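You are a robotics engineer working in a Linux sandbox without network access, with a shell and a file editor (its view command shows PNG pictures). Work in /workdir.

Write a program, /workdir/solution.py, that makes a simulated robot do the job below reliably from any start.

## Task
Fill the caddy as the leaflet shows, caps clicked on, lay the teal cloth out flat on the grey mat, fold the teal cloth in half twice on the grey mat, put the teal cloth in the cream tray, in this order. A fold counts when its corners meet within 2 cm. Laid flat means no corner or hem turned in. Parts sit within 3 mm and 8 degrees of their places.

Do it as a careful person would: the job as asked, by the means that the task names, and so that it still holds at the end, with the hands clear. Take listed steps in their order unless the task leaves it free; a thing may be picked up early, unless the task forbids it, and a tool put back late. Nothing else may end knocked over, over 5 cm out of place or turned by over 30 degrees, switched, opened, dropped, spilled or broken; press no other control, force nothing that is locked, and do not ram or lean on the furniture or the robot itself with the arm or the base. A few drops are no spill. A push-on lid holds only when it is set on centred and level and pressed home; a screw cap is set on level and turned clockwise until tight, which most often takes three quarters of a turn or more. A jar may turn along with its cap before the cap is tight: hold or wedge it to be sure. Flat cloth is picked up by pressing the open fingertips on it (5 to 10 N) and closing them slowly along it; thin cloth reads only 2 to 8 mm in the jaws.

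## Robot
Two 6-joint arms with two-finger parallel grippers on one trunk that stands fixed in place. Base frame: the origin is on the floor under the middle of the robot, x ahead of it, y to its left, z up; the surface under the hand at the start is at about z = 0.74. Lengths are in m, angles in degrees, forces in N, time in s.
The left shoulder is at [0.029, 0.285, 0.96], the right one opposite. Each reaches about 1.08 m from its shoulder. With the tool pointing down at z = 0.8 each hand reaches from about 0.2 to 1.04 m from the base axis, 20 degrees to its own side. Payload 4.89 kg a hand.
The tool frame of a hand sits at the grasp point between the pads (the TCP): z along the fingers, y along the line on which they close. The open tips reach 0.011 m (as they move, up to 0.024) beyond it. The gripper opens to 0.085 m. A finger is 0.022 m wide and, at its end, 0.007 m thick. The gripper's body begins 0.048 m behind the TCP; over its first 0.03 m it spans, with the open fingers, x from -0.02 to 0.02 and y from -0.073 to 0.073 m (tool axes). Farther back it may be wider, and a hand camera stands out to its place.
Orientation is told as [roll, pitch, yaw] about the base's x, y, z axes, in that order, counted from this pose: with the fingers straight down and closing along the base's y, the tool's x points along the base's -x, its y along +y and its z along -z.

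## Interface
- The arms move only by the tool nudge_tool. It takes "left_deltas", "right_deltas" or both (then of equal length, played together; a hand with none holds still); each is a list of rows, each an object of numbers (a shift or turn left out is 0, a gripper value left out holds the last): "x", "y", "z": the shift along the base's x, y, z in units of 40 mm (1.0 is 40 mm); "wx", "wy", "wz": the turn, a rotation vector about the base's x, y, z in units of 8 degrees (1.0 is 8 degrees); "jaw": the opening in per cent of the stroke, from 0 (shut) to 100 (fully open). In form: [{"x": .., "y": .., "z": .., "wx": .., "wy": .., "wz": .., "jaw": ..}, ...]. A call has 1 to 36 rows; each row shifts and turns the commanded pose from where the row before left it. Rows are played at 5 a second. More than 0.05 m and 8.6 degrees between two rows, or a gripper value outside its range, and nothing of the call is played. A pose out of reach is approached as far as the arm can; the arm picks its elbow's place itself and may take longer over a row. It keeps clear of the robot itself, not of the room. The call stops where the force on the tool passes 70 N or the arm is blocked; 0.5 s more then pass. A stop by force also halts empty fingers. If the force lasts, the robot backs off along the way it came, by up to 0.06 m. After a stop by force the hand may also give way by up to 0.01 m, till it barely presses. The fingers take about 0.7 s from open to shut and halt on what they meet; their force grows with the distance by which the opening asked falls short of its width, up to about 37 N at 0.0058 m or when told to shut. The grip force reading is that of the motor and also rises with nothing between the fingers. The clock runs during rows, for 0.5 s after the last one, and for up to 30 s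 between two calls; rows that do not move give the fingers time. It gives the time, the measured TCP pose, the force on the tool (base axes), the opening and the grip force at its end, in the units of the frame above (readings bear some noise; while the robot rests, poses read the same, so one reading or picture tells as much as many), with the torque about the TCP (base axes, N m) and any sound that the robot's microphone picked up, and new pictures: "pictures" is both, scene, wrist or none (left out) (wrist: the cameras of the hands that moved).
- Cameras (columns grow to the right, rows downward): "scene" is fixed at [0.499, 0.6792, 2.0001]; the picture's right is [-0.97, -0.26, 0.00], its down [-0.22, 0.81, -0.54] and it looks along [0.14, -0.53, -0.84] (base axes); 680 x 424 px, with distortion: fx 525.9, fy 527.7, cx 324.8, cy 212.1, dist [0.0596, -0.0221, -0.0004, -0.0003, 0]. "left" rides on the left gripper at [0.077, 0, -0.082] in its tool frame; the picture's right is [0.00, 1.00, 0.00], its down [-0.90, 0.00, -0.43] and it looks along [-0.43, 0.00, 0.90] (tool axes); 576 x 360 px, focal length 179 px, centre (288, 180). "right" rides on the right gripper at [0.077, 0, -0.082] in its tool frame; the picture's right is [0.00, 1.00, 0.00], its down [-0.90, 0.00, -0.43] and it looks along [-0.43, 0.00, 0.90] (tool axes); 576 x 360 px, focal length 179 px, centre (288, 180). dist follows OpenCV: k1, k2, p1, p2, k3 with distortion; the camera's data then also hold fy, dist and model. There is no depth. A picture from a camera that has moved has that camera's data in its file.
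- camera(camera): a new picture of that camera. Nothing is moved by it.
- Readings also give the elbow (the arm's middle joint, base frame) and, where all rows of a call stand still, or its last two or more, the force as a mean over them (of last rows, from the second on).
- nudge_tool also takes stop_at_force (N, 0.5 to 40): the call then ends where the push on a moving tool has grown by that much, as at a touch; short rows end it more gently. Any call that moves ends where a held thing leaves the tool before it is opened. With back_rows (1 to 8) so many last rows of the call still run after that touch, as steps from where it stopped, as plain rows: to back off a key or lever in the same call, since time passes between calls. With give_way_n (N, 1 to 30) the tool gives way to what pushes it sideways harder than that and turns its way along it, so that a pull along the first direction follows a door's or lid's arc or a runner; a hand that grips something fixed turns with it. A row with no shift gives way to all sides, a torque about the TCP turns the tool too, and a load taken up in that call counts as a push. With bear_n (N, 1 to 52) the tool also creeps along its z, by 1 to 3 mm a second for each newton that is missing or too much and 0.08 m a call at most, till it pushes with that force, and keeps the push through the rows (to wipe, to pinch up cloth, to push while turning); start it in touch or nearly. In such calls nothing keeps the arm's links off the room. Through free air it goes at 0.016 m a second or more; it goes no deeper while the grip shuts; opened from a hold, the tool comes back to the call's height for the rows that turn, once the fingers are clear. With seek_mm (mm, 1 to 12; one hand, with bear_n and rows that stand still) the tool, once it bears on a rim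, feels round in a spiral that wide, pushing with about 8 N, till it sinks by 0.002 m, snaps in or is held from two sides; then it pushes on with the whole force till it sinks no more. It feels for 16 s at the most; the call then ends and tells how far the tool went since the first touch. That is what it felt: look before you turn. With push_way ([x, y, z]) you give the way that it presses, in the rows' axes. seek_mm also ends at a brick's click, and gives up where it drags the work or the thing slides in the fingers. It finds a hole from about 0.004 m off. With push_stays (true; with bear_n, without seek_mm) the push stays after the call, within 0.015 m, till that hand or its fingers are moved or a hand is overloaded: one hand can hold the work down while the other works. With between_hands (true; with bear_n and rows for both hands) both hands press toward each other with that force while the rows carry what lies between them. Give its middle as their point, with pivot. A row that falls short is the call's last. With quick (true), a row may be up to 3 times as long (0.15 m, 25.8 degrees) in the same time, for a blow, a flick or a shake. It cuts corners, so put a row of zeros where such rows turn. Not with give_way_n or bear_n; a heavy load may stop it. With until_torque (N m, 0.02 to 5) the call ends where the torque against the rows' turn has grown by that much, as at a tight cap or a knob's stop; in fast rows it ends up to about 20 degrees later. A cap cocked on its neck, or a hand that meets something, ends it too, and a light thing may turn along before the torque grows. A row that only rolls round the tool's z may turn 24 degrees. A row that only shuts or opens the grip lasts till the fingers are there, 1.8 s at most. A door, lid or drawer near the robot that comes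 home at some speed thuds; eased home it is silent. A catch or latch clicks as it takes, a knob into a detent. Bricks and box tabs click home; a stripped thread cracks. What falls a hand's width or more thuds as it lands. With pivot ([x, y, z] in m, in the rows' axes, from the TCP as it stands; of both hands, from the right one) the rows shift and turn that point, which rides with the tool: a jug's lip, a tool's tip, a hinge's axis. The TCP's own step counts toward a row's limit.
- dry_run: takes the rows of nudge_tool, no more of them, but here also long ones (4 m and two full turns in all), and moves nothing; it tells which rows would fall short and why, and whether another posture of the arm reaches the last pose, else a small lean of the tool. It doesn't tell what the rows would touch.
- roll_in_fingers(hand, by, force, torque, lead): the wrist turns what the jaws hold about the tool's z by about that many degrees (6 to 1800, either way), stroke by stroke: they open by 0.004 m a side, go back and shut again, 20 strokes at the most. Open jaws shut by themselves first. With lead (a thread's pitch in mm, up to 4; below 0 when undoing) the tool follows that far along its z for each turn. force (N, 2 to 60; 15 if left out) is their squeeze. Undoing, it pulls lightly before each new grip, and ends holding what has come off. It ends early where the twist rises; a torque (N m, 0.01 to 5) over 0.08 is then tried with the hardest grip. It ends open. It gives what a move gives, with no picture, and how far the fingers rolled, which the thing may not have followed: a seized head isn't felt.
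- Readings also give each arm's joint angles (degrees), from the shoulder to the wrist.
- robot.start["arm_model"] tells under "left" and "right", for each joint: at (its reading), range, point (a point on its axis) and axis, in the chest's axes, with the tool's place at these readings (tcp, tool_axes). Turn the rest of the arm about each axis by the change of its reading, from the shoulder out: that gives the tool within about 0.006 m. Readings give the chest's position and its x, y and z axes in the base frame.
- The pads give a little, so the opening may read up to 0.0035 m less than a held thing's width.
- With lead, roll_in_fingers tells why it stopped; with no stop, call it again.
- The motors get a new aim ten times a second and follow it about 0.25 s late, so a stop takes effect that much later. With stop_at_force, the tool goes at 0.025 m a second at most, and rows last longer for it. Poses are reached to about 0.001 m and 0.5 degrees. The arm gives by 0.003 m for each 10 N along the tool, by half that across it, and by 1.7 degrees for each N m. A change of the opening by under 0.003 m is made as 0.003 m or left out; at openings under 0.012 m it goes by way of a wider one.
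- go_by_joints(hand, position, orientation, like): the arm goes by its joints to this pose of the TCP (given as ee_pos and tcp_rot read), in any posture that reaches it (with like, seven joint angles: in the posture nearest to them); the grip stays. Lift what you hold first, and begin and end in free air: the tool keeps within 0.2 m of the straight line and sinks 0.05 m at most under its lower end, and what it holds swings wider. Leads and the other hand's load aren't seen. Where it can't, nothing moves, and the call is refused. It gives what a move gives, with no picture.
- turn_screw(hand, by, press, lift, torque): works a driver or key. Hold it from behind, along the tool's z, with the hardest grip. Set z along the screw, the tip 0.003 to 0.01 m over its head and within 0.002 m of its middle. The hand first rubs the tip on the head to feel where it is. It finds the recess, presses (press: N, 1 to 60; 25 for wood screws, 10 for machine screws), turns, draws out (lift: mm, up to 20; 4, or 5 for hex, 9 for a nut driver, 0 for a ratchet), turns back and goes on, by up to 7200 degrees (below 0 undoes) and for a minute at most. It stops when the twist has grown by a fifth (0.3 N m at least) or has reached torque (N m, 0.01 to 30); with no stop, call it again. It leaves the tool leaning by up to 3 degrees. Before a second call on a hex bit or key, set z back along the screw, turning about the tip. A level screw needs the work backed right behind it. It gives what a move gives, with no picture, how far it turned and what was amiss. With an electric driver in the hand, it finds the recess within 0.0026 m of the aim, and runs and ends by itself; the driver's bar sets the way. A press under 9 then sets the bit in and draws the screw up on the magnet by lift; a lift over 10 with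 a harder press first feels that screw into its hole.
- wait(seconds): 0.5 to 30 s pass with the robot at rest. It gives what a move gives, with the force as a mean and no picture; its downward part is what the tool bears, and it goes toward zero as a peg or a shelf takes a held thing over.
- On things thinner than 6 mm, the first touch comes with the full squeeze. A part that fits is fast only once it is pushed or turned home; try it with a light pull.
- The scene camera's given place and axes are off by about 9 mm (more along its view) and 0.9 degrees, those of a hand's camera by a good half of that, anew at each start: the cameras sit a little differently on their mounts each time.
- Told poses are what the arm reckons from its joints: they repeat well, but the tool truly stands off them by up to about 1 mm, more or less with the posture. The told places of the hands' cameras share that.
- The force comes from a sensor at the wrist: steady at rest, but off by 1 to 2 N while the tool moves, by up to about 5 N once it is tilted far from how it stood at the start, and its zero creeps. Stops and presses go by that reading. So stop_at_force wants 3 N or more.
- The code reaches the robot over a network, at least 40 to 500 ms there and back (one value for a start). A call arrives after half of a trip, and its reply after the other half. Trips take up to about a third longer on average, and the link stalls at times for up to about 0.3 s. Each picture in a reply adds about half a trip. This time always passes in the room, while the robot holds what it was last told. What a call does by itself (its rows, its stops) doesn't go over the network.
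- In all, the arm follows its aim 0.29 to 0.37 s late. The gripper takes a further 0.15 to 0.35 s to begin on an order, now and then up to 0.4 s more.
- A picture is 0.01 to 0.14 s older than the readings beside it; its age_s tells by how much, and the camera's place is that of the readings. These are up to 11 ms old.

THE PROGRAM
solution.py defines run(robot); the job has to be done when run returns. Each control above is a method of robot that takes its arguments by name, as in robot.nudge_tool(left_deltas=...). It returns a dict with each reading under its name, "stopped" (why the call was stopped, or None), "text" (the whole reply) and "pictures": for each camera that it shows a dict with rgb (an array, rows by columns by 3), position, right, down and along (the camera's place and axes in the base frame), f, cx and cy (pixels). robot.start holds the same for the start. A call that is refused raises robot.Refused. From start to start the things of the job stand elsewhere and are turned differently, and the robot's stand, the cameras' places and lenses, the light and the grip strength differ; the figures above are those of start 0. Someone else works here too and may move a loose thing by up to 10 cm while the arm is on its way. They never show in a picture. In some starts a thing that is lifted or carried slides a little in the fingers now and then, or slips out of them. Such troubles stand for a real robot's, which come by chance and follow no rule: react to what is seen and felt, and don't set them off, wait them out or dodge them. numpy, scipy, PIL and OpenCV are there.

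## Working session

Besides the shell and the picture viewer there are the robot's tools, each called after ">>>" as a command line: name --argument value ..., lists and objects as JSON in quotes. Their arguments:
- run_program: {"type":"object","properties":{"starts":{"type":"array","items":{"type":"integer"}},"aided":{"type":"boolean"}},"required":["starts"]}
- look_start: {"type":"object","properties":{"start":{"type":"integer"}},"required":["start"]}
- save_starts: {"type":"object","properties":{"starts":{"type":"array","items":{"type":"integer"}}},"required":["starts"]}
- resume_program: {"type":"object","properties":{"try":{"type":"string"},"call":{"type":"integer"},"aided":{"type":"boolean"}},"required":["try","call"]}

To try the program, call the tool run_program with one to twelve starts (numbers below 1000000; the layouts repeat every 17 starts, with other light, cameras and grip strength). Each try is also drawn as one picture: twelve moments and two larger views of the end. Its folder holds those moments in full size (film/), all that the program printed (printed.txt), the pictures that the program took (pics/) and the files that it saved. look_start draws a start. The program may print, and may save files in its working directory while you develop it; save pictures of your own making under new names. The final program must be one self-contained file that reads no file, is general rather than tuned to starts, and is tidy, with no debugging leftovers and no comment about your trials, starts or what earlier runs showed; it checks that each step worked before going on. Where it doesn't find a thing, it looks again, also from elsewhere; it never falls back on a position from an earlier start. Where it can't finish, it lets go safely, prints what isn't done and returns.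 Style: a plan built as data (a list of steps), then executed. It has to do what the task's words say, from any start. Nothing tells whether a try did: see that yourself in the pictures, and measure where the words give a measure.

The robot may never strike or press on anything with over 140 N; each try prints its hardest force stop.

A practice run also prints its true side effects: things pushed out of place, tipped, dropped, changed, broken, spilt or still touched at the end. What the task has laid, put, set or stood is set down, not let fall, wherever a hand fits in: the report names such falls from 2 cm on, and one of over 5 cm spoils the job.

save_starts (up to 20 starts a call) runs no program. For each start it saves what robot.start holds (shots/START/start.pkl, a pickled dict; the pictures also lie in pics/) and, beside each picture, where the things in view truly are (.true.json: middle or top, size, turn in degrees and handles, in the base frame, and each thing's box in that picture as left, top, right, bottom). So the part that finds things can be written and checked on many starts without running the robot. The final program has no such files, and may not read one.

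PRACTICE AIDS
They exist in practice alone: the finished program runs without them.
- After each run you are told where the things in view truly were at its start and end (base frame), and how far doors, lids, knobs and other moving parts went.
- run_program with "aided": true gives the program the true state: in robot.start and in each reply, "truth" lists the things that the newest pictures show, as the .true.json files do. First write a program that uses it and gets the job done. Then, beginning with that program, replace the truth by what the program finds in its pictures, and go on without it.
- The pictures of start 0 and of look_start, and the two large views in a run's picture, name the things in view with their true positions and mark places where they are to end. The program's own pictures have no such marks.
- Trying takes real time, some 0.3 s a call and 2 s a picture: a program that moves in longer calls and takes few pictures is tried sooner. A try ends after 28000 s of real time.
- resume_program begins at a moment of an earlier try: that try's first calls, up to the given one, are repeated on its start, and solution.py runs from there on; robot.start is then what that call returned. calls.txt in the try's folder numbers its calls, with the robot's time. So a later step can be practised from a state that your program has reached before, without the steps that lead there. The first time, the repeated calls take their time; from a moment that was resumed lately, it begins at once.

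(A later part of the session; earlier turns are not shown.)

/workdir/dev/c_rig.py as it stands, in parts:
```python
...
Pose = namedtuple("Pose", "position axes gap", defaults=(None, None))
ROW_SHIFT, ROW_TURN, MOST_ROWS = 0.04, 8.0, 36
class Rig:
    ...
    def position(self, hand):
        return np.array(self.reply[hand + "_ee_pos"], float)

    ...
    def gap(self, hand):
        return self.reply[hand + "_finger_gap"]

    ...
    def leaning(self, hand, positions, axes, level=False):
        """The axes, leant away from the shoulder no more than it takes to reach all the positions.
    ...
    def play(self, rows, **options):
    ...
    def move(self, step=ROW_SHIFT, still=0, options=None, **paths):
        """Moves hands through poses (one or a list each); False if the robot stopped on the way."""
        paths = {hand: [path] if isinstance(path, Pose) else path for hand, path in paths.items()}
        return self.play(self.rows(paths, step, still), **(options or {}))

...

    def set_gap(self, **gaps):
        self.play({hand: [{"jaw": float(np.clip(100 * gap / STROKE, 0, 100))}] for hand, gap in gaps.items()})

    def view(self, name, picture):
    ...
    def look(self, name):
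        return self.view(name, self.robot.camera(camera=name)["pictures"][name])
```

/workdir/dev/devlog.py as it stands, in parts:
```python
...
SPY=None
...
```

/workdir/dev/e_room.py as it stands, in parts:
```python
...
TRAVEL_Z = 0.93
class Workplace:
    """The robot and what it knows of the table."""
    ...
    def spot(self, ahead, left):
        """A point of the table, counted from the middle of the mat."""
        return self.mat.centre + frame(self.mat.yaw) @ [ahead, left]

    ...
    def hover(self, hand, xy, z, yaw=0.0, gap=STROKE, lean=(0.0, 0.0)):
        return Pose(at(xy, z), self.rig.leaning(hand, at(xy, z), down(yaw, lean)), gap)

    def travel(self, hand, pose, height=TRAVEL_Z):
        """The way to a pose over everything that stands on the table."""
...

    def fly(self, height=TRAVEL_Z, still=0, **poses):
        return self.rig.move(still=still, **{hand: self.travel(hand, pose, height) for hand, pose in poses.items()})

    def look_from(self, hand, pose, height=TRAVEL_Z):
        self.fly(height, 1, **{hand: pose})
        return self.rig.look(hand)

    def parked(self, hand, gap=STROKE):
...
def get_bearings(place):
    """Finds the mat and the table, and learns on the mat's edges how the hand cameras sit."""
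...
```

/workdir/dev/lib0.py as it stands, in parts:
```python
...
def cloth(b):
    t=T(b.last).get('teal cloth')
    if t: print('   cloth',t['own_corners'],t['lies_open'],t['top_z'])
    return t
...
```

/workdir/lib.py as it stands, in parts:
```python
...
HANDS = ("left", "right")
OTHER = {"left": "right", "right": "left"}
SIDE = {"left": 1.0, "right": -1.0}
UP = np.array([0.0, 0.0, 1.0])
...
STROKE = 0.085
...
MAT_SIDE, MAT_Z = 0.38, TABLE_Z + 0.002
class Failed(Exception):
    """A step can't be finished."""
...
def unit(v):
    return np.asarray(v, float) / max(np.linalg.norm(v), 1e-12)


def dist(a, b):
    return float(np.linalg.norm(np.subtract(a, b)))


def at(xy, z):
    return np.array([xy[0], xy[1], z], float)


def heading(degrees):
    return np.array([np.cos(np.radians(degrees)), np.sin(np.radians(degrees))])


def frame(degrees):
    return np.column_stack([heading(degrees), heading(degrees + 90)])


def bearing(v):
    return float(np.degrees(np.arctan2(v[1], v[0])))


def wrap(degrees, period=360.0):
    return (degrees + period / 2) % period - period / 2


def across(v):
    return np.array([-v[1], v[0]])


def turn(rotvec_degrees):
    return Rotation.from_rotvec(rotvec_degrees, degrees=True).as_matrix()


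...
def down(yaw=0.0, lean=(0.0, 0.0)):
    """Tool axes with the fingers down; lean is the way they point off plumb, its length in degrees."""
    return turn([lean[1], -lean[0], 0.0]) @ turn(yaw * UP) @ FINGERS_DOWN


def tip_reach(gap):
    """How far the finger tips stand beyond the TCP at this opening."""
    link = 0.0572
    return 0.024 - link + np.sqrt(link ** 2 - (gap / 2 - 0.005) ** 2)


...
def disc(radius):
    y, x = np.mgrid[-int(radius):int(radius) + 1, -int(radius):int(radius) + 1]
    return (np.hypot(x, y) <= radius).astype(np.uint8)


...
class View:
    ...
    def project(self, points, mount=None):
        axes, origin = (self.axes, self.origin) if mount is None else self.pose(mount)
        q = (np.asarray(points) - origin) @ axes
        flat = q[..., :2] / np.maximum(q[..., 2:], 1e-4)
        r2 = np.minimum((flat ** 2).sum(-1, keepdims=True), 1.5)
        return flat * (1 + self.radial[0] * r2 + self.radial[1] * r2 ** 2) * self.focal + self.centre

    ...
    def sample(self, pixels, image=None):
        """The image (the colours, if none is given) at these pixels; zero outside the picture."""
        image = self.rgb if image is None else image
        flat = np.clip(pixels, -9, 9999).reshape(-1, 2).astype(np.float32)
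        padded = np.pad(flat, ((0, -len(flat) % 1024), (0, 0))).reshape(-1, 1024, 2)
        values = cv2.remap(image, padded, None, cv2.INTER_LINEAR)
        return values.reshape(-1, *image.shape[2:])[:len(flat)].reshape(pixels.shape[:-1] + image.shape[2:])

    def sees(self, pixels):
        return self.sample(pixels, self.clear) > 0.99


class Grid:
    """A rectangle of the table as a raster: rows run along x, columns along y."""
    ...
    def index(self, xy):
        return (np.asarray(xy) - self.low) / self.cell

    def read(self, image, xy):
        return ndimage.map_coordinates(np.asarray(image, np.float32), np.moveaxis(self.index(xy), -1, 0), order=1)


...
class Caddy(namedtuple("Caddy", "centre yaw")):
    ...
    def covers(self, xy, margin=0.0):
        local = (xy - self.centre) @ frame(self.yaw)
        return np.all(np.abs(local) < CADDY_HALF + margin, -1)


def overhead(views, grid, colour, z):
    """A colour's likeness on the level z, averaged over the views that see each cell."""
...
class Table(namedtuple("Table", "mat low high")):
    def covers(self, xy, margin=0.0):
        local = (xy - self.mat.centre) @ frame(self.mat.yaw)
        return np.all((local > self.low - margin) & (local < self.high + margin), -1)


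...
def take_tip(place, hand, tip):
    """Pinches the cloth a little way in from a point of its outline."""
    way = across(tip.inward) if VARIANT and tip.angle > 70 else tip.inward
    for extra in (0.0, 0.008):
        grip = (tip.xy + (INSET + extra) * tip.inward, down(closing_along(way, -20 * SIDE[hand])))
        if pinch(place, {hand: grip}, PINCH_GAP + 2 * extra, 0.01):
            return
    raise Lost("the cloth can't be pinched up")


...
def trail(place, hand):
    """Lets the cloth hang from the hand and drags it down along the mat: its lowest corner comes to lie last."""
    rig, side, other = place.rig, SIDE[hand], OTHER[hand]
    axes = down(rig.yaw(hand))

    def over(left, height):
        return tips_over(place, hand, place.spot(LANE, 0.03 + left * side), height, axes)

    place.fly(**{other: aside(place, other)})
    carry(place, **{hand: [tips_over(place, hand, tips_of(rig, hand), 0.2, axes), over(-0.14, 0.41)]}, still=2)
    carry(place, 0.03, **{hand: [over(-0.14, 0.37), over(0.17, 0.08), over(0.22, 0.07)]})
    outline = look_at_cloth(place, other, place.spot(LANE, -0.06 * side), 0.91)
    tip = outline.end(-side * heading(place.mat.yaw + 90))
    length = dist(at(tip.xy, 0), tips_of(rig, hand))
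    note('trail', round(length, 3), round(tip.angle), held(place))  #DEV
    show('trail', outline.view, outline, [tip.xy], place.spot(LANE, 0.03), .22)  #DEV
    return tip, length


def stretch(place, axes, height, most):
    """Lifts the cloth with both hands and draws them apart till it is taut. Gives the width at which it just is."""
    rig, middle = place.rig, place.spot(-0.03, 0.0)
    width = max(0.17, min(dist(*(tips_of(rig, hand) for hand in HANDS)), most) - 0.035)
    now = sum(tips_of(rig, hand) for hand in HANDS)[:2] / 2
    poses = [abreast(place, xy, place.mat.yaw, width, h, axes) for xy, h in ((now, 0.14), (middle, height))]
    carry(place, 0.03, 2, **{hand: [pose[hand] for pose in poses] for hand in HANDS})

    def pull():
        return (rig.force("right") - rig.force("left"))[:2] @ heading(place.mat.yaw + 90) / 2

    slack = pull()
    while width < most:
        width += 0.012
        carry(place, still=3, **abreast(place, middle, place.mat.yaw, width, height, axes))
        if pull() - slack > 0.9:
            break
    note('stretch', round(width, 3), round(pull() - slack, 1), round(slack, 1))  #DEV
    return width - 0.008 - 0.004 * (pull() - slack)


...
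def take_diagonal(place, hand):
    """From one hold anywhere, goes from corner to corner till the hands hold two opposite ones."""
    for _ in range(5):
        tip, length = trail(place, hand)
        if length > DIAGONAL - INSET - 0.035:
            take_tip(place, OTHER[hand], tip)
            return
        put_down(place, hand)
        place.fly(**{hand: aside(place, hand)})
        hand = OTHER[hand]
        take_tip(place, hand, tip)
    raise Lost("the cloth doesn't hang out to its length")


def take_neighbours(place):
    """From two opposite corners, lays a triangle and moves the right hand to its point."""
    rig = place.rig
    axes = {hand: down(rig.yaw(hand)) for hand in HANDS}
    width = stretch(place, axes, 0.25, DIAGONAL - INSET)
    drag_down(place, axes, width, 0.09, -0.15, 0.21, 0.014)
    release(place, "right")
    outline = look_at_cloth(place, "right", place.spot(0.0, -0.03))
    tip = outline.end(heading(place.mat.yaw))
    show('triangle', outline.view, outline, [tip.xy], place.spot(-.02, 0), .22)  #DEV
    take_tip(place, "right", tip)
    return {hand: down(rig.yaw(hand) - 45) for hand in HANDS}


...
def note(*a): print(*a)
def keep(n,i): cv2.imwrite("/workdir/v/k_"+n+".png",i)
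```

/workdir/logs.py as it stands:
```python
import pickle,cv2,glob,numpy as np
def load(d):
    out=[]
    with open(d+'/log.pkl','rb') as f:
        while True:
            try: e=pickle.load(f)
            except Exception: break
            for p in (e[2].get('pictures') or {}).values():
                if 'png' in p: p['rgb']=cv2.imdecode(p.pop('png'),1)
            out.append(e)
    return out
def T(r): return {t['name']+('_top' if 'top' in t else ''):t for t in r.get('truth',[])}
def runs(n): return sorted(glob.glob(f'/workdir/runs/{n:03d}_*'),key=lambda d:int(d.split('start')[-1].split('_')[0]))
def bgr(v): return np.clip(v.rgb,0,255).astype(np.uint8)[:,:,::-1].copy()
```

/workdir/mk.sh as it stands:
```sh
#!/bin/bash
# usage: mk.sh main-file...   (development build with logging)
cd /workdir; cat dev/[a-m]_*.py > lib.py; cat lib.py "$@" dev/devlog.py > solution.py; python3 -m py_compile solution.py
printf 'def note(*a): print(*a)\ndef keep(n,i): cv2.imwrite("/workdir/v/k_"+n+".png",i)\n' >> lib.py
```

```bash
cd /workdir; cp -r dev dev_025
python3 - <<'E'
import re
p='dev/e_room.py'; s=open(p).read()
old=s[s.index("    def fly(self"):s.index("    def look_from")]
new='''    def fly(self, height=TRAVEL_Z, still=0, **poses):
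        for _ in range(3):
            paths = {hand: self.travel(hand, pose, height) for hand, pose in poses.items()}
            if self.rig.move(still=still, **paths) or not self.rig.felt_leave():
                return

'''
s=s.replace(old,new); open(p,'w').write(s)
p='dev/c_rig.py'; s=open(p).read()
s=s.replace('''    def set_gap(self, **gaps):
        self.play({hand: [{"jaw": float(np.clip(100 * gap / STROKE, 0, 100))}] for hand, gap in gaps.items()})
''','''    def felt_leave(self):
        return "left the tool" in (self.reply["stopped"] or "")

    def shift(self, step=ROW_SHIFT, still=0, **poses):
        """Moves hands to one pose each, also past a stop for something that left the fingers."""
        for _ in range(4):
            arrived = self.move(step, still, **poses)
            if arrived or not self.felt_leave():
                return arrived
        return False

    def set_gap(self, **gaps):
        self.shift(**{hand: Pose(None, None, gap) for hand, gap in gaps.items()})
''')
open(p,'w').write(s)
E
grep -h "left the tool" runs/025_*/log.txt | cut -c1-330 | head -5
cat > dev/g_cloth.py <<'E'
# ---------------------------------------------------------------- seeing the cloth

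CLOTH_SIDE = 0.295
CLOTH_Z = MAT_Z + 0.001
Tip = namedtuple("Tip", "xy inward angle hems")


class Outline:
    """The cloth's silhouette on the table, as a closed line of evenly spaced points."""
    STEP = 0.002

    def __init__(self, grid, mask):
        self.grid, self.mask = grid, mask
        self.area = mask.sum() * grid.cell ** 2
        self.centre = grid.xy[mask].mean(0)
        line = max(cv2.findContours(mask.astype(np.uint8), cv2.RETR_EXTERNAL, cv2.CHAIN_APPROX_NONE)[0], key=len)
        line = ndimage.gaussian_filter1d(grid.low + line[:, 0, ::-1] * grid.cell, 1.0, axis=0, mode="wrap")
        if cv2.contourArea(line.astype(np.float32), oriented=True) < 0:
            line = line[::-1]
        way = np.r_[0, np.cumsum(np.linalg.norm(np.diff(line, axis=0), axis=1))]
        self.points = np.column_stack([np.interp(np.arange(0, way[-1], self.STEP), way, line[:, k]) for k in (0, 1)])

    def along(self, index, length):
        return self.points[(index + int(round(length / self.STEP))) % len(self.points)]

    def tip(self, index, length=0.03):
        xy = self.points[index]
        hems = [unit(self.along(index, s * length) - self.along(index, s * 0.004)) for s in (1, -1)]
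        angle = (bearing(hems[1]) - bearing(hems[0])) % 360
        return Tip(xy, heading(bearing(hems[0]) + angle / 2), angle, hems)

    def end(self, way, slack=0.02):
        """The sharpest point among those that lie farthest this way."""
        reach = self.points @ way
        near = np.flatnonzero(reach > reach.max() - slack)
        return self.tip(min(near, key=lambda k: self.tip(k, 0.016).angle - 1500 * reach[k]))

    def corners(self):
        """The points at which the outline turns by about a right angle."""
        angles = np.array([self.tip(k, 0.024).angle for k in range(len(self.points))])
        sharpest = angles == ndimage.minimum_filter1d(angles, 25, mode="wrap")
        return [self.tip(k, 0.05) for k in np.flatnonzero(sharpest & (angles < 125))]

    def depth(self, xy):
        """How far these points lie inside the outline; below zero, outside."""
        xy = np.atleast_2d(xy)
        away = np.linalg.norm(xy[:, None] - self.points, axis=-1).min(1)
        return np.where(self.grid.read(self.mask, xy) > 0.5, away, -away)

    def edge(self, start, way):
        """Where a ray from inside leaves the cloth."""
        ray = start + np.arange(0, 0.3, 0.0002)[:, None] * way
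        return ray[np.argmax(self.grid.read(self.mask, ray) < 0.5)]

    def yaw(self, about=0.0):
        return about + wrap(cv2.minAreaRect((self.points * 1000).astype(np.float32))[2] - about, 90)


class Quad:
    """Four straight hems fitted to an outline. Its own axes u (ahead) and v (left) run from -1 to 1."""
    SIGNS = ((1, 1), (-1, 1), (-1, -1), (1, -1))

    def __init__(self, outline, about=0.0):
        axes = frame(outline.yaw(about))
        ends = [np.argmax(outline.points @ (axes @ signs)) for signs in self.SIGNS]
        lines = []
        for first, last in zip(ends, np.roll(ends, -1)):
            hem = np.roll(outline.points, -first, 0)[:max((last - first) % len(outline.points), 8)]
            hem = hem[len(hem) // 8:len(hem) - len(hem) // 8]
            line = cv2.fitLine((hem * 1000).astype(np.float32), cv2.DIST_HUBER, 1.5, 0.01, 0.01).ravel().astype(float)
            lines.append((across(line[:2]), across(line[:2]) @ line[2:] / 1000))
        self.corners = np.array([np.linalg.lstsq([a[0], b[0]], [a[1], b[1]], rcond=None)[0]
                                 for a, b in zip(lines[-1:] + lines, lines)])
        self.centre = self.corners.mean(0)
        self.length = (dist(self.point(1, 1), self.point(-1, 1)) + dist(self.point(1, -1), self.point(-1, -1))) / 2
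        self.width = (dist(self.point(1, 1), self.point(1, -1)) + dist(self.point(-1, 1), self.point(-1, -1))) / 2
        self.sides = np.linalg.norm(self.corners - np.roll(self.corners, -1, 0), axis=1)
        self.yaw = bearing(self.point(1, 0) - self.point(-1, 0))
        self.skew = abs(wrap(bearing(self.point(0, 1) - self.point(0, -1)) - self.yaw - 90))
        border = np.vstack([np.linspace(a, b, 40) for a, b in zip(self.corners, np.roll(self.corners, -1, 0))])
        self.ragged = np.abs(outline.depth(border)).max()

    def point(self, u, v):
        return sum((1 + u * su) * (1 + v * sv) / 4 * corner for (su, sv), corner in zip(self.SIGNS, self.corners))


def see_cloth(views, grid):
    """The outline of the largest teal patch, or None."""
    mask = (overhead(views, grid, "teal", CLOTH_Z) > 0.5).astype(np.uint8)
    mask = cv2.morphologyEx(cv2.morphologyEx(mask, cv2.MORPH_OPEN, disc(1.5)), cv2.MORPH_CLOSE, disc(0.003 / grid.cell))
    labels, _ = ndimage.label(mask)
    mask = ndimage.binary_fill_holes(labels == 1 + np.argmax(np.bincount(labels.ravel(), minlength=2)[1:]))
    outline = Outline(grid, mask) if mask.sum() * grid.cell ** 2 > 0.001 else None
    if outline: outline.views = views  #DEV
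    return outline


def around(xy, reach=0.3):
    return Grid(xy - reach, xy + reach, 0.001)


def show(name, outline, marks=(), middle=None, reach=0.23):  #DEV
    middle = outline.centre if middle is None else middle  #DEV
    grid = Grid(middle - reach, middle + reach, reach / 200)  #DEV
    total, count = 0, 0  #DEV
    for view in outline.views:  #DEV
        pixels = grid.pixels(view, CLOTH_Z); w = view.sees(pixels)[..., None] + 1e-3 * view.sample(pixels, np.ones_like(view.clear))[..., None]  #DEV
        total, count = total + view.sample(pixels) * w, count + w  #DEV
    image = np.clip(total / (count + 1e-9), 0, 255).astype(np.uint8)[:400, :400][::-1, ::-1, ::-1].copy()  #DEV
    dot = lambda xy: tuple(399 - int(v) for v in np.round(grid.index(xy))[::-1])  #DEV
    for p in outline.points[::3]: cv2.circle(image, dot(p), 0, (0, 255, 255))  #DEV
    for p in marks: cv2.circle(image, dot(p), 3, (0, 0, 255), -1)  #DEV
    t = getattr(globals().get('SPY'), 'truth', {}).get('teal cloth')  #DEV
    for k, p in enumerate(t['own_corners'] if t else []):  #DEV
        cv2.circle(image, dot(p[:2]), 4, (255, 0, 255), 1); cv2.putText(image, str(k), dot(np.array(p[:2]) + [0, .008]), 0, .4, (255, 0, 255))  #DEV
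    if t:  #DEV
        c = np.array(t['own_corners']); d = [int(1000 * dist(c[i], c[j])) for i, j in ((0, 1), (1, 2), (2, 3), (3, 0), (0, 2), (1, 3))]  #DEV
        cv2.putText(image, f"{t['lies_open']} {d}", (2, 394), 0, .5, (255, 255, 0), 1)  #DEV
        note('TRUE', name, round(outline.area, 4), t['lies_open'], d, np.round((c[:, 2] - MAT_Z) * 1000).astype(int), t['top_z'])  #DEV
    keep(name, image)  #DEV


E
cat > dev/h_handle.py <<'E'
# ---------------------------------------------------------------- handling the cloth

PINCH_FORCE = 8
EMPTY_GAP = 0.0001
LOW_TRAVEL_Z = 0.86
DOWNWARD = [0, 0, -1]


class Lost(Exception):
    """The cloth isn't in the fingers, or doesn't lie as it should."""


def closing_along(way, about=0.0):
    """The yaw nearest to the given one at which the fingers close along this direction."""
    return about + wrap(bearing(way) - 90 - about, 180)


def tips_over(place, hand, xy, height, axes, gap=0.0):
    """The pose with the lowest edge of the finger tips so high over this point of the mat."""
    def tcp(tool):
        return at(xy, MAT_Z + height) - tip_reach(gap) * tool[:, 2] + 0.011 * abs(tool[2, 0]) * UP

    leant = axes
    for _ in range(2):
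        leant = place.rig.leaning(hand, [tcp(leant), tcp(leant) + 0.03 * UP], axes, level=height < 0.05)
    return Pose(tcp(leant), leant)


def tips_of(rig, hand):
    """Where the finger tips are; their height counts from the mat."""
    return rig.position(hand) + tip_reach(rig.gap(hand)) * rig.axes(hand)[:, 2] - MAT_Z * UP


def rise(place, hands, height, step=0.02, still=0):
    rig = place.rig
    rig.shift(step, still, **{hand: Pose(rig.position(hand) + height * UP) for hand in hands})


def press_on(place, grips, gap, force, clear=0.006, **options):
    """Sets the open finger tips of one or both hands on the cloth. A grip is a point and the tool's axes."""
    rig = place.rig
    low = {hand: tips_over(place, hand, xy, clear, axes, gap) for hand, (xy, axes) in grips.items()}
    place.fly(LOW_TRAVEL_Z, **{hand: Pose(pose.position + 0.03 * UP, pose.axes, gap) for hand, pose in low.items()})
    if any(dist(rig.position(hand), pose.position) > 0.04 for hand, pose in low.items()):
        raise Lost("the hand doesn't get to the cloth")
    rig.shift(0.015, 1, **low)
    rig.play({hand: [{}] * 5 for hand in grips}, bear_n=force, push_way=DOWNWARD, **options)


def pinch(place, grips, gap, clear=0.006, force=PINCH_FORCE):
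    """Gathers the cloth under the finger tips and lifts it a little. Gives the hands that hold it."""
    rig = place.rig
    press_on(place, grips, gap, force, clear)
    for _ in range(4):
        count = 2 + int(max(map(rig.gap, grips)) / 0.008)
        rows = {hand: [{"jaw": float(100 * g / STROKE)} for g in np.linspace(rig.gap(hand), 0, count + 1)[1:]] + [{}] * 2
                for hand in grips}
        if rig.play(rows, bear_n=force, push_way=DOWNWARD):
            break
    rig.shift(0.008, 2, **{hand: Pose(rig.position(hand) + 0.016 * UP, gap=0.0) for hand in grips})
    note('gaps', gap, {h: rig.gap(h) for h in grips})  #DEV
    return [hand for hand in grips if rig.gap(hand) > EMPTY_GAP]


def carry(place, *stations, step=ROW_SHIFT, still=0):
    """Takes hands that hold the cloth through stations, each a pose per hand, and makes sure that they still do."""
    rig = place.rig
    for poses in stations:
        rig.shift(step, still, **poses)
        if any(rig.gap(hand) < EMPTY_GAP for hand in poses):
            raise Lost("the cloth slipped from the fingers")
        if any(dist(rig.position(hand), pose.position) > 0.02 for hand, pose in poses.items()):
            raise Lost("the hand is held up")


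def release(place, *hands, gap=0.035):
    rig = place.rig
    rig.set_gap(**{hand: gap for hand in hands})
    rig.shift(0.02, **{hand: Pose(rig.position(hand) - 0.05 * rig.axes(hand)[:, 2]) for hand in hands})


def abreast(place, middle, angle, width, height, axes):
    """Both hands side by side, facing this way, with their finger tips so far apart."""
    return {hand: tips_over(place, hand, middle + SIDE[hand] * width / 2 * heading(angle + 90), height, axes[hand])
            for hand in HANDS}


def aside(place, hand):
    return place.hover(hand, place.spot(-0.12, 0.33 * SIDE[hand]), 0.95)


def look_at_cloth(place, hand, xy, z=0.93):
    outline = see_cloth([place.look_from(hand, place.hover(hand, xy + [0.04, 0.0], z), z)], around(xy))
    if outline is None:
        raise Lost("the cloth isn't where it was laid")
    return outline


def overview(place):
    """The cloth's outline, seen by both hands from over the mat, or else from over the rest of the table."""
    rig, views = place.rig, []
    for ahead, out, z in ((-0.06, 0.11, 1.0), (0.04, 0.3, 1.05), (-0.12, 0.42, 1.05)):
        place.fly(still=2, **{hand: place.hover(hand, place.spot(ahead, out * SIDE[hand]), z) for hand in HANDS})
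        views += [rig.look(hand) for hand in HANDS]
        outline = see_cloth(views, place.grid(0.003))
        if outline:
            return see_cloth(views, around(outline.centre))
    raise Failed("the teal cloth is not to be seen on the table")


def on_mat(place, points, margin=0.0):
    return bool(np.all(np.abs((points - place.mat.centre) @ frame(place.mat.yaw)) < MAT_SIDE / 2 + margin))


E
cat > dev/i_spread.py <<'E'
# ---------------------------------------------------------------- spreading the cloth

LANE = -0.09
FLAT_AHEAD = -0.02
ALONG_HEM, OFF_HEM = 0.042, 0.022
DIAGONAL = CLOTH_SIDE * 2 ** 0.5


def take_tip(place, hand, tip, along, clear=0.008):
    """Pinches the cloth a little way in from a point of its outline: at a corner, on the hem that runs most this way."""
    hem, other_hem = sorted(tip.hems, key=lambda h: -h @ along)
    for more, force in ((0.0, 8), (0.008, 10), (0.014, 12)):
        if 70 < tip.angle < 125:
            xy, way = tip.xy + (ALONG_HEM + more / 2) * hem + OFF_HEM * other_hem, hem
        else:
            xy, way = tip.xy + (0.045 + more / 2) * tip.inward, tip.inward
        if pinch(place, {hand: (xy, down(closing_along(way, -20 * SIDE[hand])))}, 0.048 + more, clear, force):
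            return
    raise Lost("the cloth can't be pinched up")


def take_middle(place, hand, outline, near):
    """Pinches the top layer well inside the outline."""
    inner = outline.grid.xy[::5, ::5][outline.mask[::5, ::5]]
    xy = inner[np.argmax(np.minimum(outline.depth(inner), 0.035) - 0.1 * np.linalg.norm(inner - near, axis=1))]
    if not any(pinch(place, {hand: (xy, down(yaw))}, 0.06, 0.014) for yaw in (0, -60 * SIDE[hand])):
        raise Lost("the cloth can't be pinched up")


def put_down(place, hand):
    rig = place.rig
    rig.shift(0.025, **{hand: tips_over(place, hand, tips_of(rig, hand), 0.012, down(rig.yaw(hand)))})
    release(place, hand)


def trail(place, hand):
    """Lets the cloth hang from the hand and drags it down along the mat: its lowest corner comes to lie last."""
    rig, side, other = place.rig, SIDE[hand], OTHER[hand]
    axes = down(rig.yaw(hand))

    def over(left, height):
        return {hand: tips_over(place, hand, place.spot(LANE, 0.03 + left * side), height, axes)}

    place.fly(**{other: aside(place, other)})
    here = tips_of(rig, hand)
    carry(place, {hand: tips_over(place, hand, here, 0.2, axes)}, over(-0.14, 0.41), still=2)
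    carry(place, over(-0.14, 0.37), over(0.17, 0.08), over(0.22, 0.07), step=0.03)
    return look_at_cloth(place, other, place.spot(LANE, -0.06 * side), 0.91)


def take_diagonal(place, hand):
    """From one hold anywhere, goes from corner to corner till the hands hold two opposite ones."""
    rig = place.rig
    for count in range(8):
        outline, other = trail(place, hand), OTHER[hand]
        tip = outline.end(-SIDE[hand] * heading(place.mat.yaw + 90))
        length = dist(at(tip.xy, 0), tips_of(rig, hand))
        note('trail', round(length, 3), round(tip.angle), held(place))  #DEV
        show('trail', outline, [tip.xy], place.spot(LANE, 0.03))  #DEV
        if length > DIAGONAL - 0.08:
            return take_tip(place, other, tip, -heading(place.mat.yaw))
        put_down(place, hand)
        place.fly(**{hand: aside(place, hand)})
        hand = other
        if count % 3 == 2:
            take_middle(place, hand, outline, outline.centre)
        else:
            take_tip(place, hand, tip, (-1) ** count * heading(place.mat.yaw))
    raise Lost("the cloth doesn't hang out to its length")


def stretch(place, axes, height, most):
    """Lifts the cloth with both hands and draws them apart till it is taut. Gives the width at which it just is."""
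    rig, middle = place.rig, place.spot(-0.03, 0.0)
    left, right = (tips_of(rig, hand)[:2] for hand in HANDS)
    width = max(0.17, min(dist(left, right), most) - 0.03)
    level = {hand: down(rig.yaw(hand)) for hand in HANDS}
    carry(place, abreast(place, (left + right) / 2, bearing(left - right) - 90, width, 0.14, level),
          abreast(place, middle, place.mat.yaw, width, height, axes), step=0.03, still=2)

    def pull():
        return (rig.force("right") - rig.force("left"))[:2] @ heading(place.mat.yaw + 90) / 2

    slack = pull()
    while width < most:
        width += 0.012
        carry(place, abreast(place, middle, place.mat.yaw, width, height, axes), still=3)
        if pull() - slack > 0.9:
            break
    note('stretch', round(width, 3), round(pull() - slack, 1), round(slack, 1), held(place))  #DEV
    return width - 0.008 - 0.004 * (pull() - slack)


def drag_down(place, axes, width, way):
    """Lays what hangs from both hands by drawing it toward the robot as they sink; way lists (ahead, height)."""
    carry(place, *(abreast(place, place.spot(ahead, 0.0), place.mat.yaw, width, height, axes) for ahead, height in way),
          step=0.025)


def take_neighbours(place):
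    """From two opposite corners, lays a triangle and moves the right hand to its point."""
    rig = place.rig
    axes = {hand: down(rig.yaw(hand)) for hand in HANDS}
    width = stretch(place, axes, 0.25, DIAGONAL - 0.045)
    drag_down(place, axes, width, ((0.09, 0.24), (0.09, 0.21), (-0.1, 0.05), (-0.15, 0.014)))
    release(place, "right")
    outline = look_at_cloth(place, "right", place.spot(-0.03, -0.03))
    tip = outline.end(heading(place.mat.yaw))
    show('triangle', outline, [tip.xy], place.spot(-.02, 0))  #DEV
    take_tip(place, "right", tip, -heading(place.mat.yaw + 90))


def whole_hem(place, outline):
    """Grips near two corners that a whole hem joins, for both hands to reach; None if there are none."""
    corners, found = [tip for tip in outline.corners() if 65 < tip.angle < 115], []
    for left in corners:
        for right in corners:
            way, length = unit(left.xy - right.xy), dist(left.xy, right.xy)
            askew = abs(wrap(bearing(way) - place.mat.yaw - 90))
            if not (CLOTH_SIDE - 0.045 < length < CLOTH_SIDE + 0.015 and askew < 100):
                continue
            grips, bent = {}, np.abs(outline.depth(np.linspace(left.xy, right.xy, 30))).max()
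            for hand, tip in zip(HANDS, (left, right)):
                hem, other_hem = sorted(tip.hems, key=lambda h: SIDE[hand] * h @ way)
                grips[hand] = (tip.xy + ALONG_HEM * hem + OFF_HEM * other_hem, down(closing_along(hem, bearing(way) - 90)))
                pose = tips_over(place, hand, grips[hand][0], 0.0, grips[hand][1])
                if pose.axes[2, 2] > -0.85 or abs(pose.axes[2, 1]) > 0.05 or not place.table.covers(tip.xy, -0.005):
                    bent = np.inf
            if bent < 0.025:
                flaws = abs(left.angle - 90) + abs(right.angle - 90) + 1000 * (bent + abs(length - CLOTH_SIDE))
                found.append((flaws + askew / 6, grips))
    return min(found, key=lambda f: f[0])[1] if found else None


def pinch_both(place, grips, gap):
    for more in (0.0, 0.008, 0.016):
        holding = pinch(place, grips, gap + more, force=PINCH_FORCE + 250 * more)
        grips = {hand: grip for hand, grip in grips.items() if hand not in holding}
        if not grips:
            return
    raise Lost("the cloth can't be pinched up")


def far_hem_grips(place, outline):
    """Places inside the hem that lies farthest ahead, to draw the cloth by, and the length of that hem."""
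    left, right = (outline.end(heading(place.mat.yaw + 45 * SIDE[hand]), 0.008).xy for hand in HANDS)
    way, length = unit(left - right), dist(left, right)
    middle = outline.edge((left + right) / 2 + 0.05 * across(way), -across(way)) + 0.04 * across(way)
    middle = max((middle, (left + right) / 2 + 0.04 * across(way)), key=lambda xy: xy @ across(way))
    half = max(length / 2 - 0.05, 0.088)
    return {hand: (middle + SIDE[hand] * half * way, down(closing_along(way))) for hand in HANDS}, length


def draw_onto_mat(place, grips, hem_length):
    """With both hands pressing on the cloth, slides it square onto the mat and draws its far hem straight."""
    rig = place.rig
    slack = CLOTH_SIDE - hem_length
    width = dist(grips["left"][0], grips["right"][0]) + (slack if 0 < slack < 0.04 else 0.0)
    goal = {hand: tips_over(place, hand, place.spot(FLAT_AHEAD + CLOTH_SIDE / 2 - 0.04, SIDE[hand] * width / 2), 0.0,
                            down(place.mat.yaw), rig.gap(hand)) for hand in HANDS}
    for _ in range(3):
        if rig.move(0.01, 1, dict(bear_n=9, push_way=DOWNWARD), **goal) or not rig.felt_leave():
            break
    rise(place, HANDS, 0.04)


def lay_over_edge(place):
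    """Lays the cloth down with its held hem just beyond the table's edge, where that falls straight by its own weight,
    and slides it back onto the mat. False if too little of it lay on the table: the left hand then still holds it."""
    rig, edge = place.rig, place.table.low[0]
    askew = wrap(bearing(tips_of(rig, "left") - tips_of(rig, "right")) - place.mat.yaw - 90)
    axes = {hand: down(rig.yaw(hand) - askew) for hand in HANDS}
    width = stretch(place, axes, 0.31, CLOTH_SIDE - 0.03)
    drag_down(place, axes, width, ((edge + 0.29, 0.3), (edge + 0.29, 0.26), (edge + 0.07, 0.045), (edge - 0.03, 0.012)))
    rig.set_gap(right=0.04)
    rise(place, ["right"], 0.06)
    outline = look_at_cloth(place, "right", place.spot(edge + 0.09, -0.05), 0.95)
    grips, hem_length = far_hem_grips(place, outline)
    depth = min((xy - place.spot(edge, 0.0)) @ heading(place.mat.yaw) for xy, _ in grips.values())
    note('edge', round(depth, 3), round(hem_length, 3))  #DEV
    show('edge', outline, [g[0] for g in grips.values()], place.spot(-.06, 0))  #DEV
    if depth < 0.1 or hem_length < 0.17 or outline.depth([xy for xy, _ in grips.values()]).min() < 0.005:
        carry(place, {"left": tips_over(place, "left", tips_of(rig, "left"), 0.06, axes["left"])})
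        return False
    press_on(place, {"right": grips["right"]}, 0.07, 6, push_stays=True)
    rig.set_gap(left=0.04)
    rise(place, ["left"], 0.06)
    press_on(place, {"left": grips["left"]}, 0.07, 6)
    draw_onto_mat(place, grips, hem_length)
    return True


def tauten(place, outline, quad):
    """Presses on two opposite corners and draws them apart by as much as they lack; then the other two."""
    rig = place.rig
    for ahead in (1, -1):
        ends = {hand: quad.point(ahead * SIDE[hand], SIDE[hand]) for hand in HANDS}
        way, slack = unit(ends["left"] - ends["right"]), DIAGONAL - dist(*ends.values())
        grips = {hand: (xy - SIDE[hand] * 0.06 * way, down(closing_along(across(way)))) for hand, xy in ends.items()}
        press_on(place, grips, 0.05, 8)
        out = at(way * np.clip(slack / 2 + 0.003, 0.003, 0.02), 0.0)
        rig.move(0.003, 2, dict(bear_n=8, push_way=DOWNWARD),
                 **{hand: Pose(rig.position(hand) + SIDE[hand] * out) for hand in HANDS})
        note('taut', round(slack, 3), [rig.force(h) for h in HANDS])  #DEV
        rise(place, HANDS, 0.04)


def lay_out(place, outline):
    """Picks the cloth up as it lies and lays it out anew."""
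    grips = whole_hem(place, outline) if outline.area > 0.6 * CLOTH_SIDE ** 2 else None
    if grips:
        note('hem')  #DEV
        pinch_both(place, grips, 0.048)
    else:
        hand = "left" if (outline.centre - place.mat.centre) @ heading(place.mat.yaw + 90) > -0.03 else "right"
        place.fly(**{OTHER[hand]: aside(place, OTHER[hand])})
        if outline.area < 0.5 * CLOTH_SIDE ** 2:
            outline = look_at_cloth(place, hand, outline.centre)
        tip = outline.end(heading(place.mat.yaw + 30 * SIDE[hand]))
        show('heap', outline, [tip.xy])  #DEV
        take_tip(place, hand, tip, -heading(place.mat.yaw), 0.012)
        take_diagonal(place, hand)
        take_neighbours(place)
    for _ in range(3):
        if lay_over_edge(place):
            return
        take_diagonal(place, "left")
        take_neighbours(place)
    raise Lost("the cloth doesn't hang open")


def let_cloth_go(place):
    """Sets down on the mat whatever the hands still hold of the cloth."""
    rig = place.rig
    holding = [hand for hand in HANDS if EMPTY_GAP < rig.gap(hand) < 0.012]
    for hand in HANDS:
        if hand not in holding:
            place.fly(**{hand: aside(place, hand)})
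    if holding:
        for height in (0.2, 0.02):
            rig.shift(0.03, **{hand: tips_over(place, hand, place.spot(-0.03, 0.18 * SIDE[hand] * (len(holding) - 1) / 2),
                                               height, down(rig.yaw(hand))) for hand in holding})
        release(place, *holding)


def lay_flat(place):
    tautened = 0
    for _ in range(12):
        outline = overview(place)
        quad = Quad(outline, place.mat.yaw)
        note('quad', quad.sides, round(quad.ragged, 4), round(quad.skew, 1), round(quad.yaw), quad.centre - place.mat.centre)  #DEV
        show('laid', outline, quad.corners, place.spot(-.02, 0))  #DEV
        short = CLOTH_SIDE - quad.sides.min()
        if tautened and short < 0.012 and quad.ragged < 0.014 and on_mat(place, outline.points, 0.003):
            return
        try:
            if short < 0.035 and quad.ragged < 0.025 and tautened < 2 and on_mat(place, outline.points, 0.02):
                tauten(place, outline, quad)
                tautened += 1
            else:
                tautened = 0
                lay_out(place, outline)
        except Lost as trouble:
            note('LOST', trouble)  #DEV
            let_cloth_go(place)
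    raise Failed("the cloth doesn't come to lie flat")


E
cat > dev/j_fold.py <<'E'
# ---------------------------------------------------------------- folding the cloth

STAGGER = 0.012
SPLAY = 25
TURN = 60


def facing(angle, splay=0.0, tilt=0.0):
    """Tool axes for two hands that hold a fold between them: cameras outward, fingers closing across the fold."""
    return {hand: turn(at(heading(angle + 90), 0) * -tilt) @ down(angle - 90 * SIDE[hand],
                                                                  -SIDE[hand] * splay * heading(angle + 90))
            for hand in HANDS}


def fold_along(place, spots, gap, splay, angle, end):
    """Lifts the cloth by the line between two spots, so that it hangs doubled, and lays it down facing this way
    with that line at the given end. The half that was nearer to the robot comes to lie underneath."""
    middle, width = sum(spots.values()) / 2, dist(*spots.values())
    first, way = bearing(spots["left"] - spots["right"]) - 90, heading(angle)
    place.fly(**{hand: tips_over(place, hand, middle + SIDE[hand] * 0.14 * heading(first + 90), 0.15, axes)
                 for hand, axes in facing(first, splay).items()})
    pinch_both(place, {hand: (spots[hand], axes) for hand, axes in facing(first, splay).items()}, gap)
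    handpics(place, 'pin')  #DEV
    start = end + 0.16 * way
    carry(place, abreast(place, middle, first, width, 0.175, facing(first, splay)),
          *(abreast(place, middle + share * (start - middle), first + share * (angle - first), width, 0.17,
                    facing(first + share * (angle - first), splay)) for share in (0.5, 1.0)), step=0.02, still=1)
    carry(place, abreast(place, end + 0.015 * way, angle, width, 0.03, facing(angle, splay, 20 - splay / 2)), step=0.015)
    carry(place, abreast(place, end, angle, width, 0.008 + splay / 6000, facing(angle, splay, 30 - splay / 2)),
          step=0.01, still=1)
    release(place, *HANDS, gap=0.026)


def fold_turn(place):
    """How the first fold is turned, so that the hand that is nearer to the mat has the farther way."""
    return place.mat.yaw + (TURN if place.mat.centre[1] < 0.03 else -TURN)


def fold_once(place):
    quad = Quad(overview(place), place.mat.yaw)
    spots = {hand: quad.point(STAGGER / quad.length, SIDE[hand] * (1 - 0.04 / quad.width)) for hand in HANDS}
    angle = fold_turn(place)
    fold_along(place, spots, 0.04, 0, angle, place.spot(FLAT_AHEAD, 0.0) - 0.078 * heading(angle))
    outline = overview(place)
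    quad = Quad(outline, angle)
    note('quad', quad.sides, round(quad.ragged, 4), round(quad.skew, 1), round(quad.yaw), quad.centre - place.mat.centre)  #DEV
    show('fold1', outline, quad.corners, place.spot(-.02, 0))  #DEV
    if abs(quad.length - CLOTH_SIDE / 2) > 0.02 or abs(quad.width - CLOTH_SIDE) > 0.03:
        raise Lost("the first fold is askew")


def fold_again(place):
    angle = fold_turn(place)
    outline = overview(place)
    quad = Quad(outline, angle)
    out = heading(quad.yaw)
    hems, fold = outline.edge(quad.centre, out), outline.edge(quad.centre, -out)
    spots = [hems - (0.004 + 0.011 * np.cos(np.radians(SPLAY))) * out, fold + 0.018 * out]
    spots = dict(zip(HANDS, spots if angle > place.mat.yaw else spots[::-1]))
    fold_along(place, spots, 0.046, SPLAY, place.mat.yaw, place.spot(-0.1, 0.0))
    outline = overview(place)
    quad = Quad(outline, place.mat.yaw)
    note('quad', quad.sides, round(quad.ragged, 4), round(quad.skew, 1), round(quad.yaw), quad.centre - place.mat.centre)  #DEV
    show('fold2', outline, quad.corners, place.spot(-.02, 0))  #DEV


E
cat > dev/x_util.py <<'E'
def truth(): return np.array(SPY.truth['teal cloth']['own_corners'])
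def held(place):
    if 'teal cloth' not in SPY.truth: return None
    c=truth()-MAT_Z*UP; out={}
    for h in HANDS:
        if place.rig.gap(h)<.01:
            d=np.linalg.norm(c-tips_of(place.rig,h),axis=1); out[h[0]]=(int(d.argmin()),int(d.min()*1000))
    return out
def handpics(place,name):
    ims=[np.clip(place.rig.look(h).raw[90:290,188:388,::-1],0,255).astype(np.uint8) for h in HANDS]
    keep(name,np.vstack([cv2.resize(i,(400,400))[100:300] for i in ims]))
def scenepic(place,name,z=.8,xy=None):
    v=place.rig.look('scene'); u,w=v.project(at(place.spot(0,0) if xy is None else xy,z)).astype(int)
    keep(name,cv2.resize(np.clip(v.raw[max(w-100,0):w+100,max(u-100,0):u+100,::-1],0,255).astype(np.uint8),(400,400),interpolation=cv2.INTER_CUBIC))
E
cat > dev/x_s2.py <<'E'
def run(robot):
    global CLOTHLOG
    CLOTHLOG=False
    place=Workplace(robot); rig=place.rig
    get_bearings(place)
    lay_flat(place)
    fold_once(place)
    fold_again(place)
E
./mk.sh dev/x_util.py dev/x_s2.py; grep -h "stopped" -r runs/025_start3/log.txt | head -3; python3 - <<'E'
import logs
seen=set()
for d in logs.runs(25):
    import calls
    for n,k,r in calls.load(d):
        if r.get('stopped'): seen.add(r['stopped'][:150])
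print(seen)
E
```

```text
78 163.8 nudge fly<overview  L [0.7608, 0.061, 0.8413] [0.1, 0.2, 14.2] F[0.3, 0.8, -1.1] g0.0705 0.1 R [0.8023, -0.0993, 0.8408] [-0.1, 0.0, 14.4] F[0.5, 0.2, -0.5] g0.0687 0.0 stopped in row 3 (left hand): the held thing left the tool; the commanded pose is now the measured one
64 145.0 nudge pinch<take_tip  R [0.6785, 0.0517, 0.7789] [0.0, 0.2, 11.1] F[0.02, -0.01, -0.34] g0.0 23.4 stopped in row 4 (right hand): the held thing left the tool; the commanded pose is now the measured one
109 261.5 nudge pinch<take_tip  R [0.7457, 0.0915, 0.7783] [-0.1, -0.4, 26.8] F[-0.31, 0.01, -0.19] g0.0 24.4 stopped in row 4 (right hand): the held thing left the tool; the commanded pose is now the measured one
131 321.0 nudge fly<overview  L [0.7911, 0.1121, 0.8414] [-0.1, -0.3, -0.5] F[0.0, 1.1, 0.5] g0.0699 0.0 R [0.7904, -0.0296, 0.8421] [-0.1, -0.2, -0.6] F[-0.3, -0.2, 0.3] g0.0705 0.0 stopped in row 3 (left hand): the held thing left the tool; the commanded pose is now the measured one
77 162.5 nudge fly<overview  L [0.7463, 0.1046, 0.8482] [-0.6, 0.6, 5.6] F[-0.1, 0.1, 0.3] g0.07 0.1 R [0.7563, -0.0296, 0.8511] [1.5, -0.7, 5.9] F[0.6, 0.6, 0.2] g0.0704 0.0 stopped in row 3 (left hand): the held thing left the tool; the commanded pose is now the measured one
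60 124.0 nudge pinch<take_tip  R [0.8371, -0.0436, 0.7781] [-0.5, -0.2, 95.2] F[-0.2, -0.42, 0.28] g0.0 27.5 stopped in row 4 (right hand): the held thing left the tool; the commanded pose is now the measured one
82 176.5 nudge fly<overview  L [0.8752, 0.0387, 0.8485] [-1.0, -2.5, -5.7] F[0.0, 0.1, 0.0] g0.0701 0.1 R [0.8581, -0.1363, 0.8492] [-0.1, -0.2, -6.0] F[-0.4, 0.0, -0.2] g0.0701 0.0 stopped in row 3 (left hand): the held thing left the tool; the commanded pose is now the measured one
{'stopped in row 4 (right hand): the held thing left the tool; the commanded pose is now the measured one', 'stopped in row 3 (right hand): the held thing left the tool; the commanded pose is now the measured one', 'stopped in row 3 (left hand): the held thing left the tool; the commanded pose is now the measured one'}
```

```bash
cd /workdir; python3 - <<'E'
p='dev/c_rig.py'; s=open(p).read()
s=s.replace('''        self.shift(**{hand: Pose(None, None, gap) for hand, gap in gaps.items()})
''','''        rows = {hand: [{"jaw": float(np.clip(100 * gap / STROKE, 0, 100))}] for hand, gap in gaps.items()}
        if not self.play(rows):
            self.play(rows)
''')
open(p,'w').write(s)
p='dev/i_spread.py'; s=open(p).read()
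s=s.replace("def take_tip(place, hand, tip, along, clear=0.008):","def take_tip(place, hand, tip, along, yaw=0.0, clear=0.008):")
s=s.replace("closing_along(way, -20 * SIDE[hand])","closing_along(way, yaw - 20 * SIDE[hand])")
s=s.replace('''take_tip(place, "right", tip, -heading(place.mat.yaw + 90))''','''take_tip(place, "right", tip, -heading(place.mat.yaw + 90), yaw=65)''')
s=s.replace("-heading(place.mat.yaw), 0.012)","-heading(place.mat.yaw), clear=0.012)")
open(p,'w').write(s)
E
./mk.sh dev/x_util.py dev/x_s2.py; python3 - <<'E'
import lib,logs,numpy as np,cv2
from lib import *
# offline check of Quad / corners on batch 25 last views
for s in (0,2,3,5,8,15):
    L=logs.load(f'runs/025_start{s}')
    class Fake:
        start=L[0][2]; n=0
        def __getattr__(s,name):
            def call(**k):
                s.n+=1; return L[s.n][2]
            return call
    lib.note=lambda *a:None
    place=Workplace(Fake()); get_bearings(place)
    e=[e for e in L if e[0]=='camera'][-1]; i=[k for k,x in enumerate(L) if x is e][0]
    place.rig.reply=L[i-1][2]
    v=place.rig.view('left',e[2]['pictures']['left'])
    o=see_cloth([v],around(place.mat.centre)); q=Quad(o)
    g=whole_hem(place,o)
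    print(s,round(o.area,4),q.sides.round(3),round(q.ragged,4),round(q.skew,1),[(int(t.angle)) for t in o.corners()],g and {h:(x[0]-place.mat.centre).round(3) for h,x in g.items()})
E
```

```text
0 0.0682 [0.224 0.293 0.253 0.276] 0.0056 1.9 [85, 82, 91, 91] {'left': array([-0.188,  0.095]), 'right': array([-0.169, -0.11 ])}
2 0.082 [0.306 0.282 0.28  0.277] 0.0104 2.6 [87, 93, 90, 93] {'left': array([-0.17 ,  0.097]), 'right': array([-0.182, -0.099])}
3 0.0781 [0.282 0.295 0.248 0.289] 0.0042 0.9 [93, 84, 83, 92] {'left': array([-0.161,  0.103]), 'right': array([-0.164, -0.105])}
5 0.0787 [0.293 0.292 0.25  0.288] 0.0056 1.3 [97, 97, 92, 87] {'left': array([-0.169,  0.097]), 'right': array([-0.17 , -0.107])}
8 0.0605 [0.24  0.232 0.305 0.211] 0.0198 0.2 [94, 93, 90, 125, 79] {'left': array([ 0.062, -0.094]), 'right': array([-0.145, -0.108])}
15 0.0661 [0.286 0.259 0.278 0.217] 0.0175 13.0 [86, 84, 164, 100, 86] {'left': array([ 0.076, -0.113]), 'right': array([-0.121, -0.115])}
```

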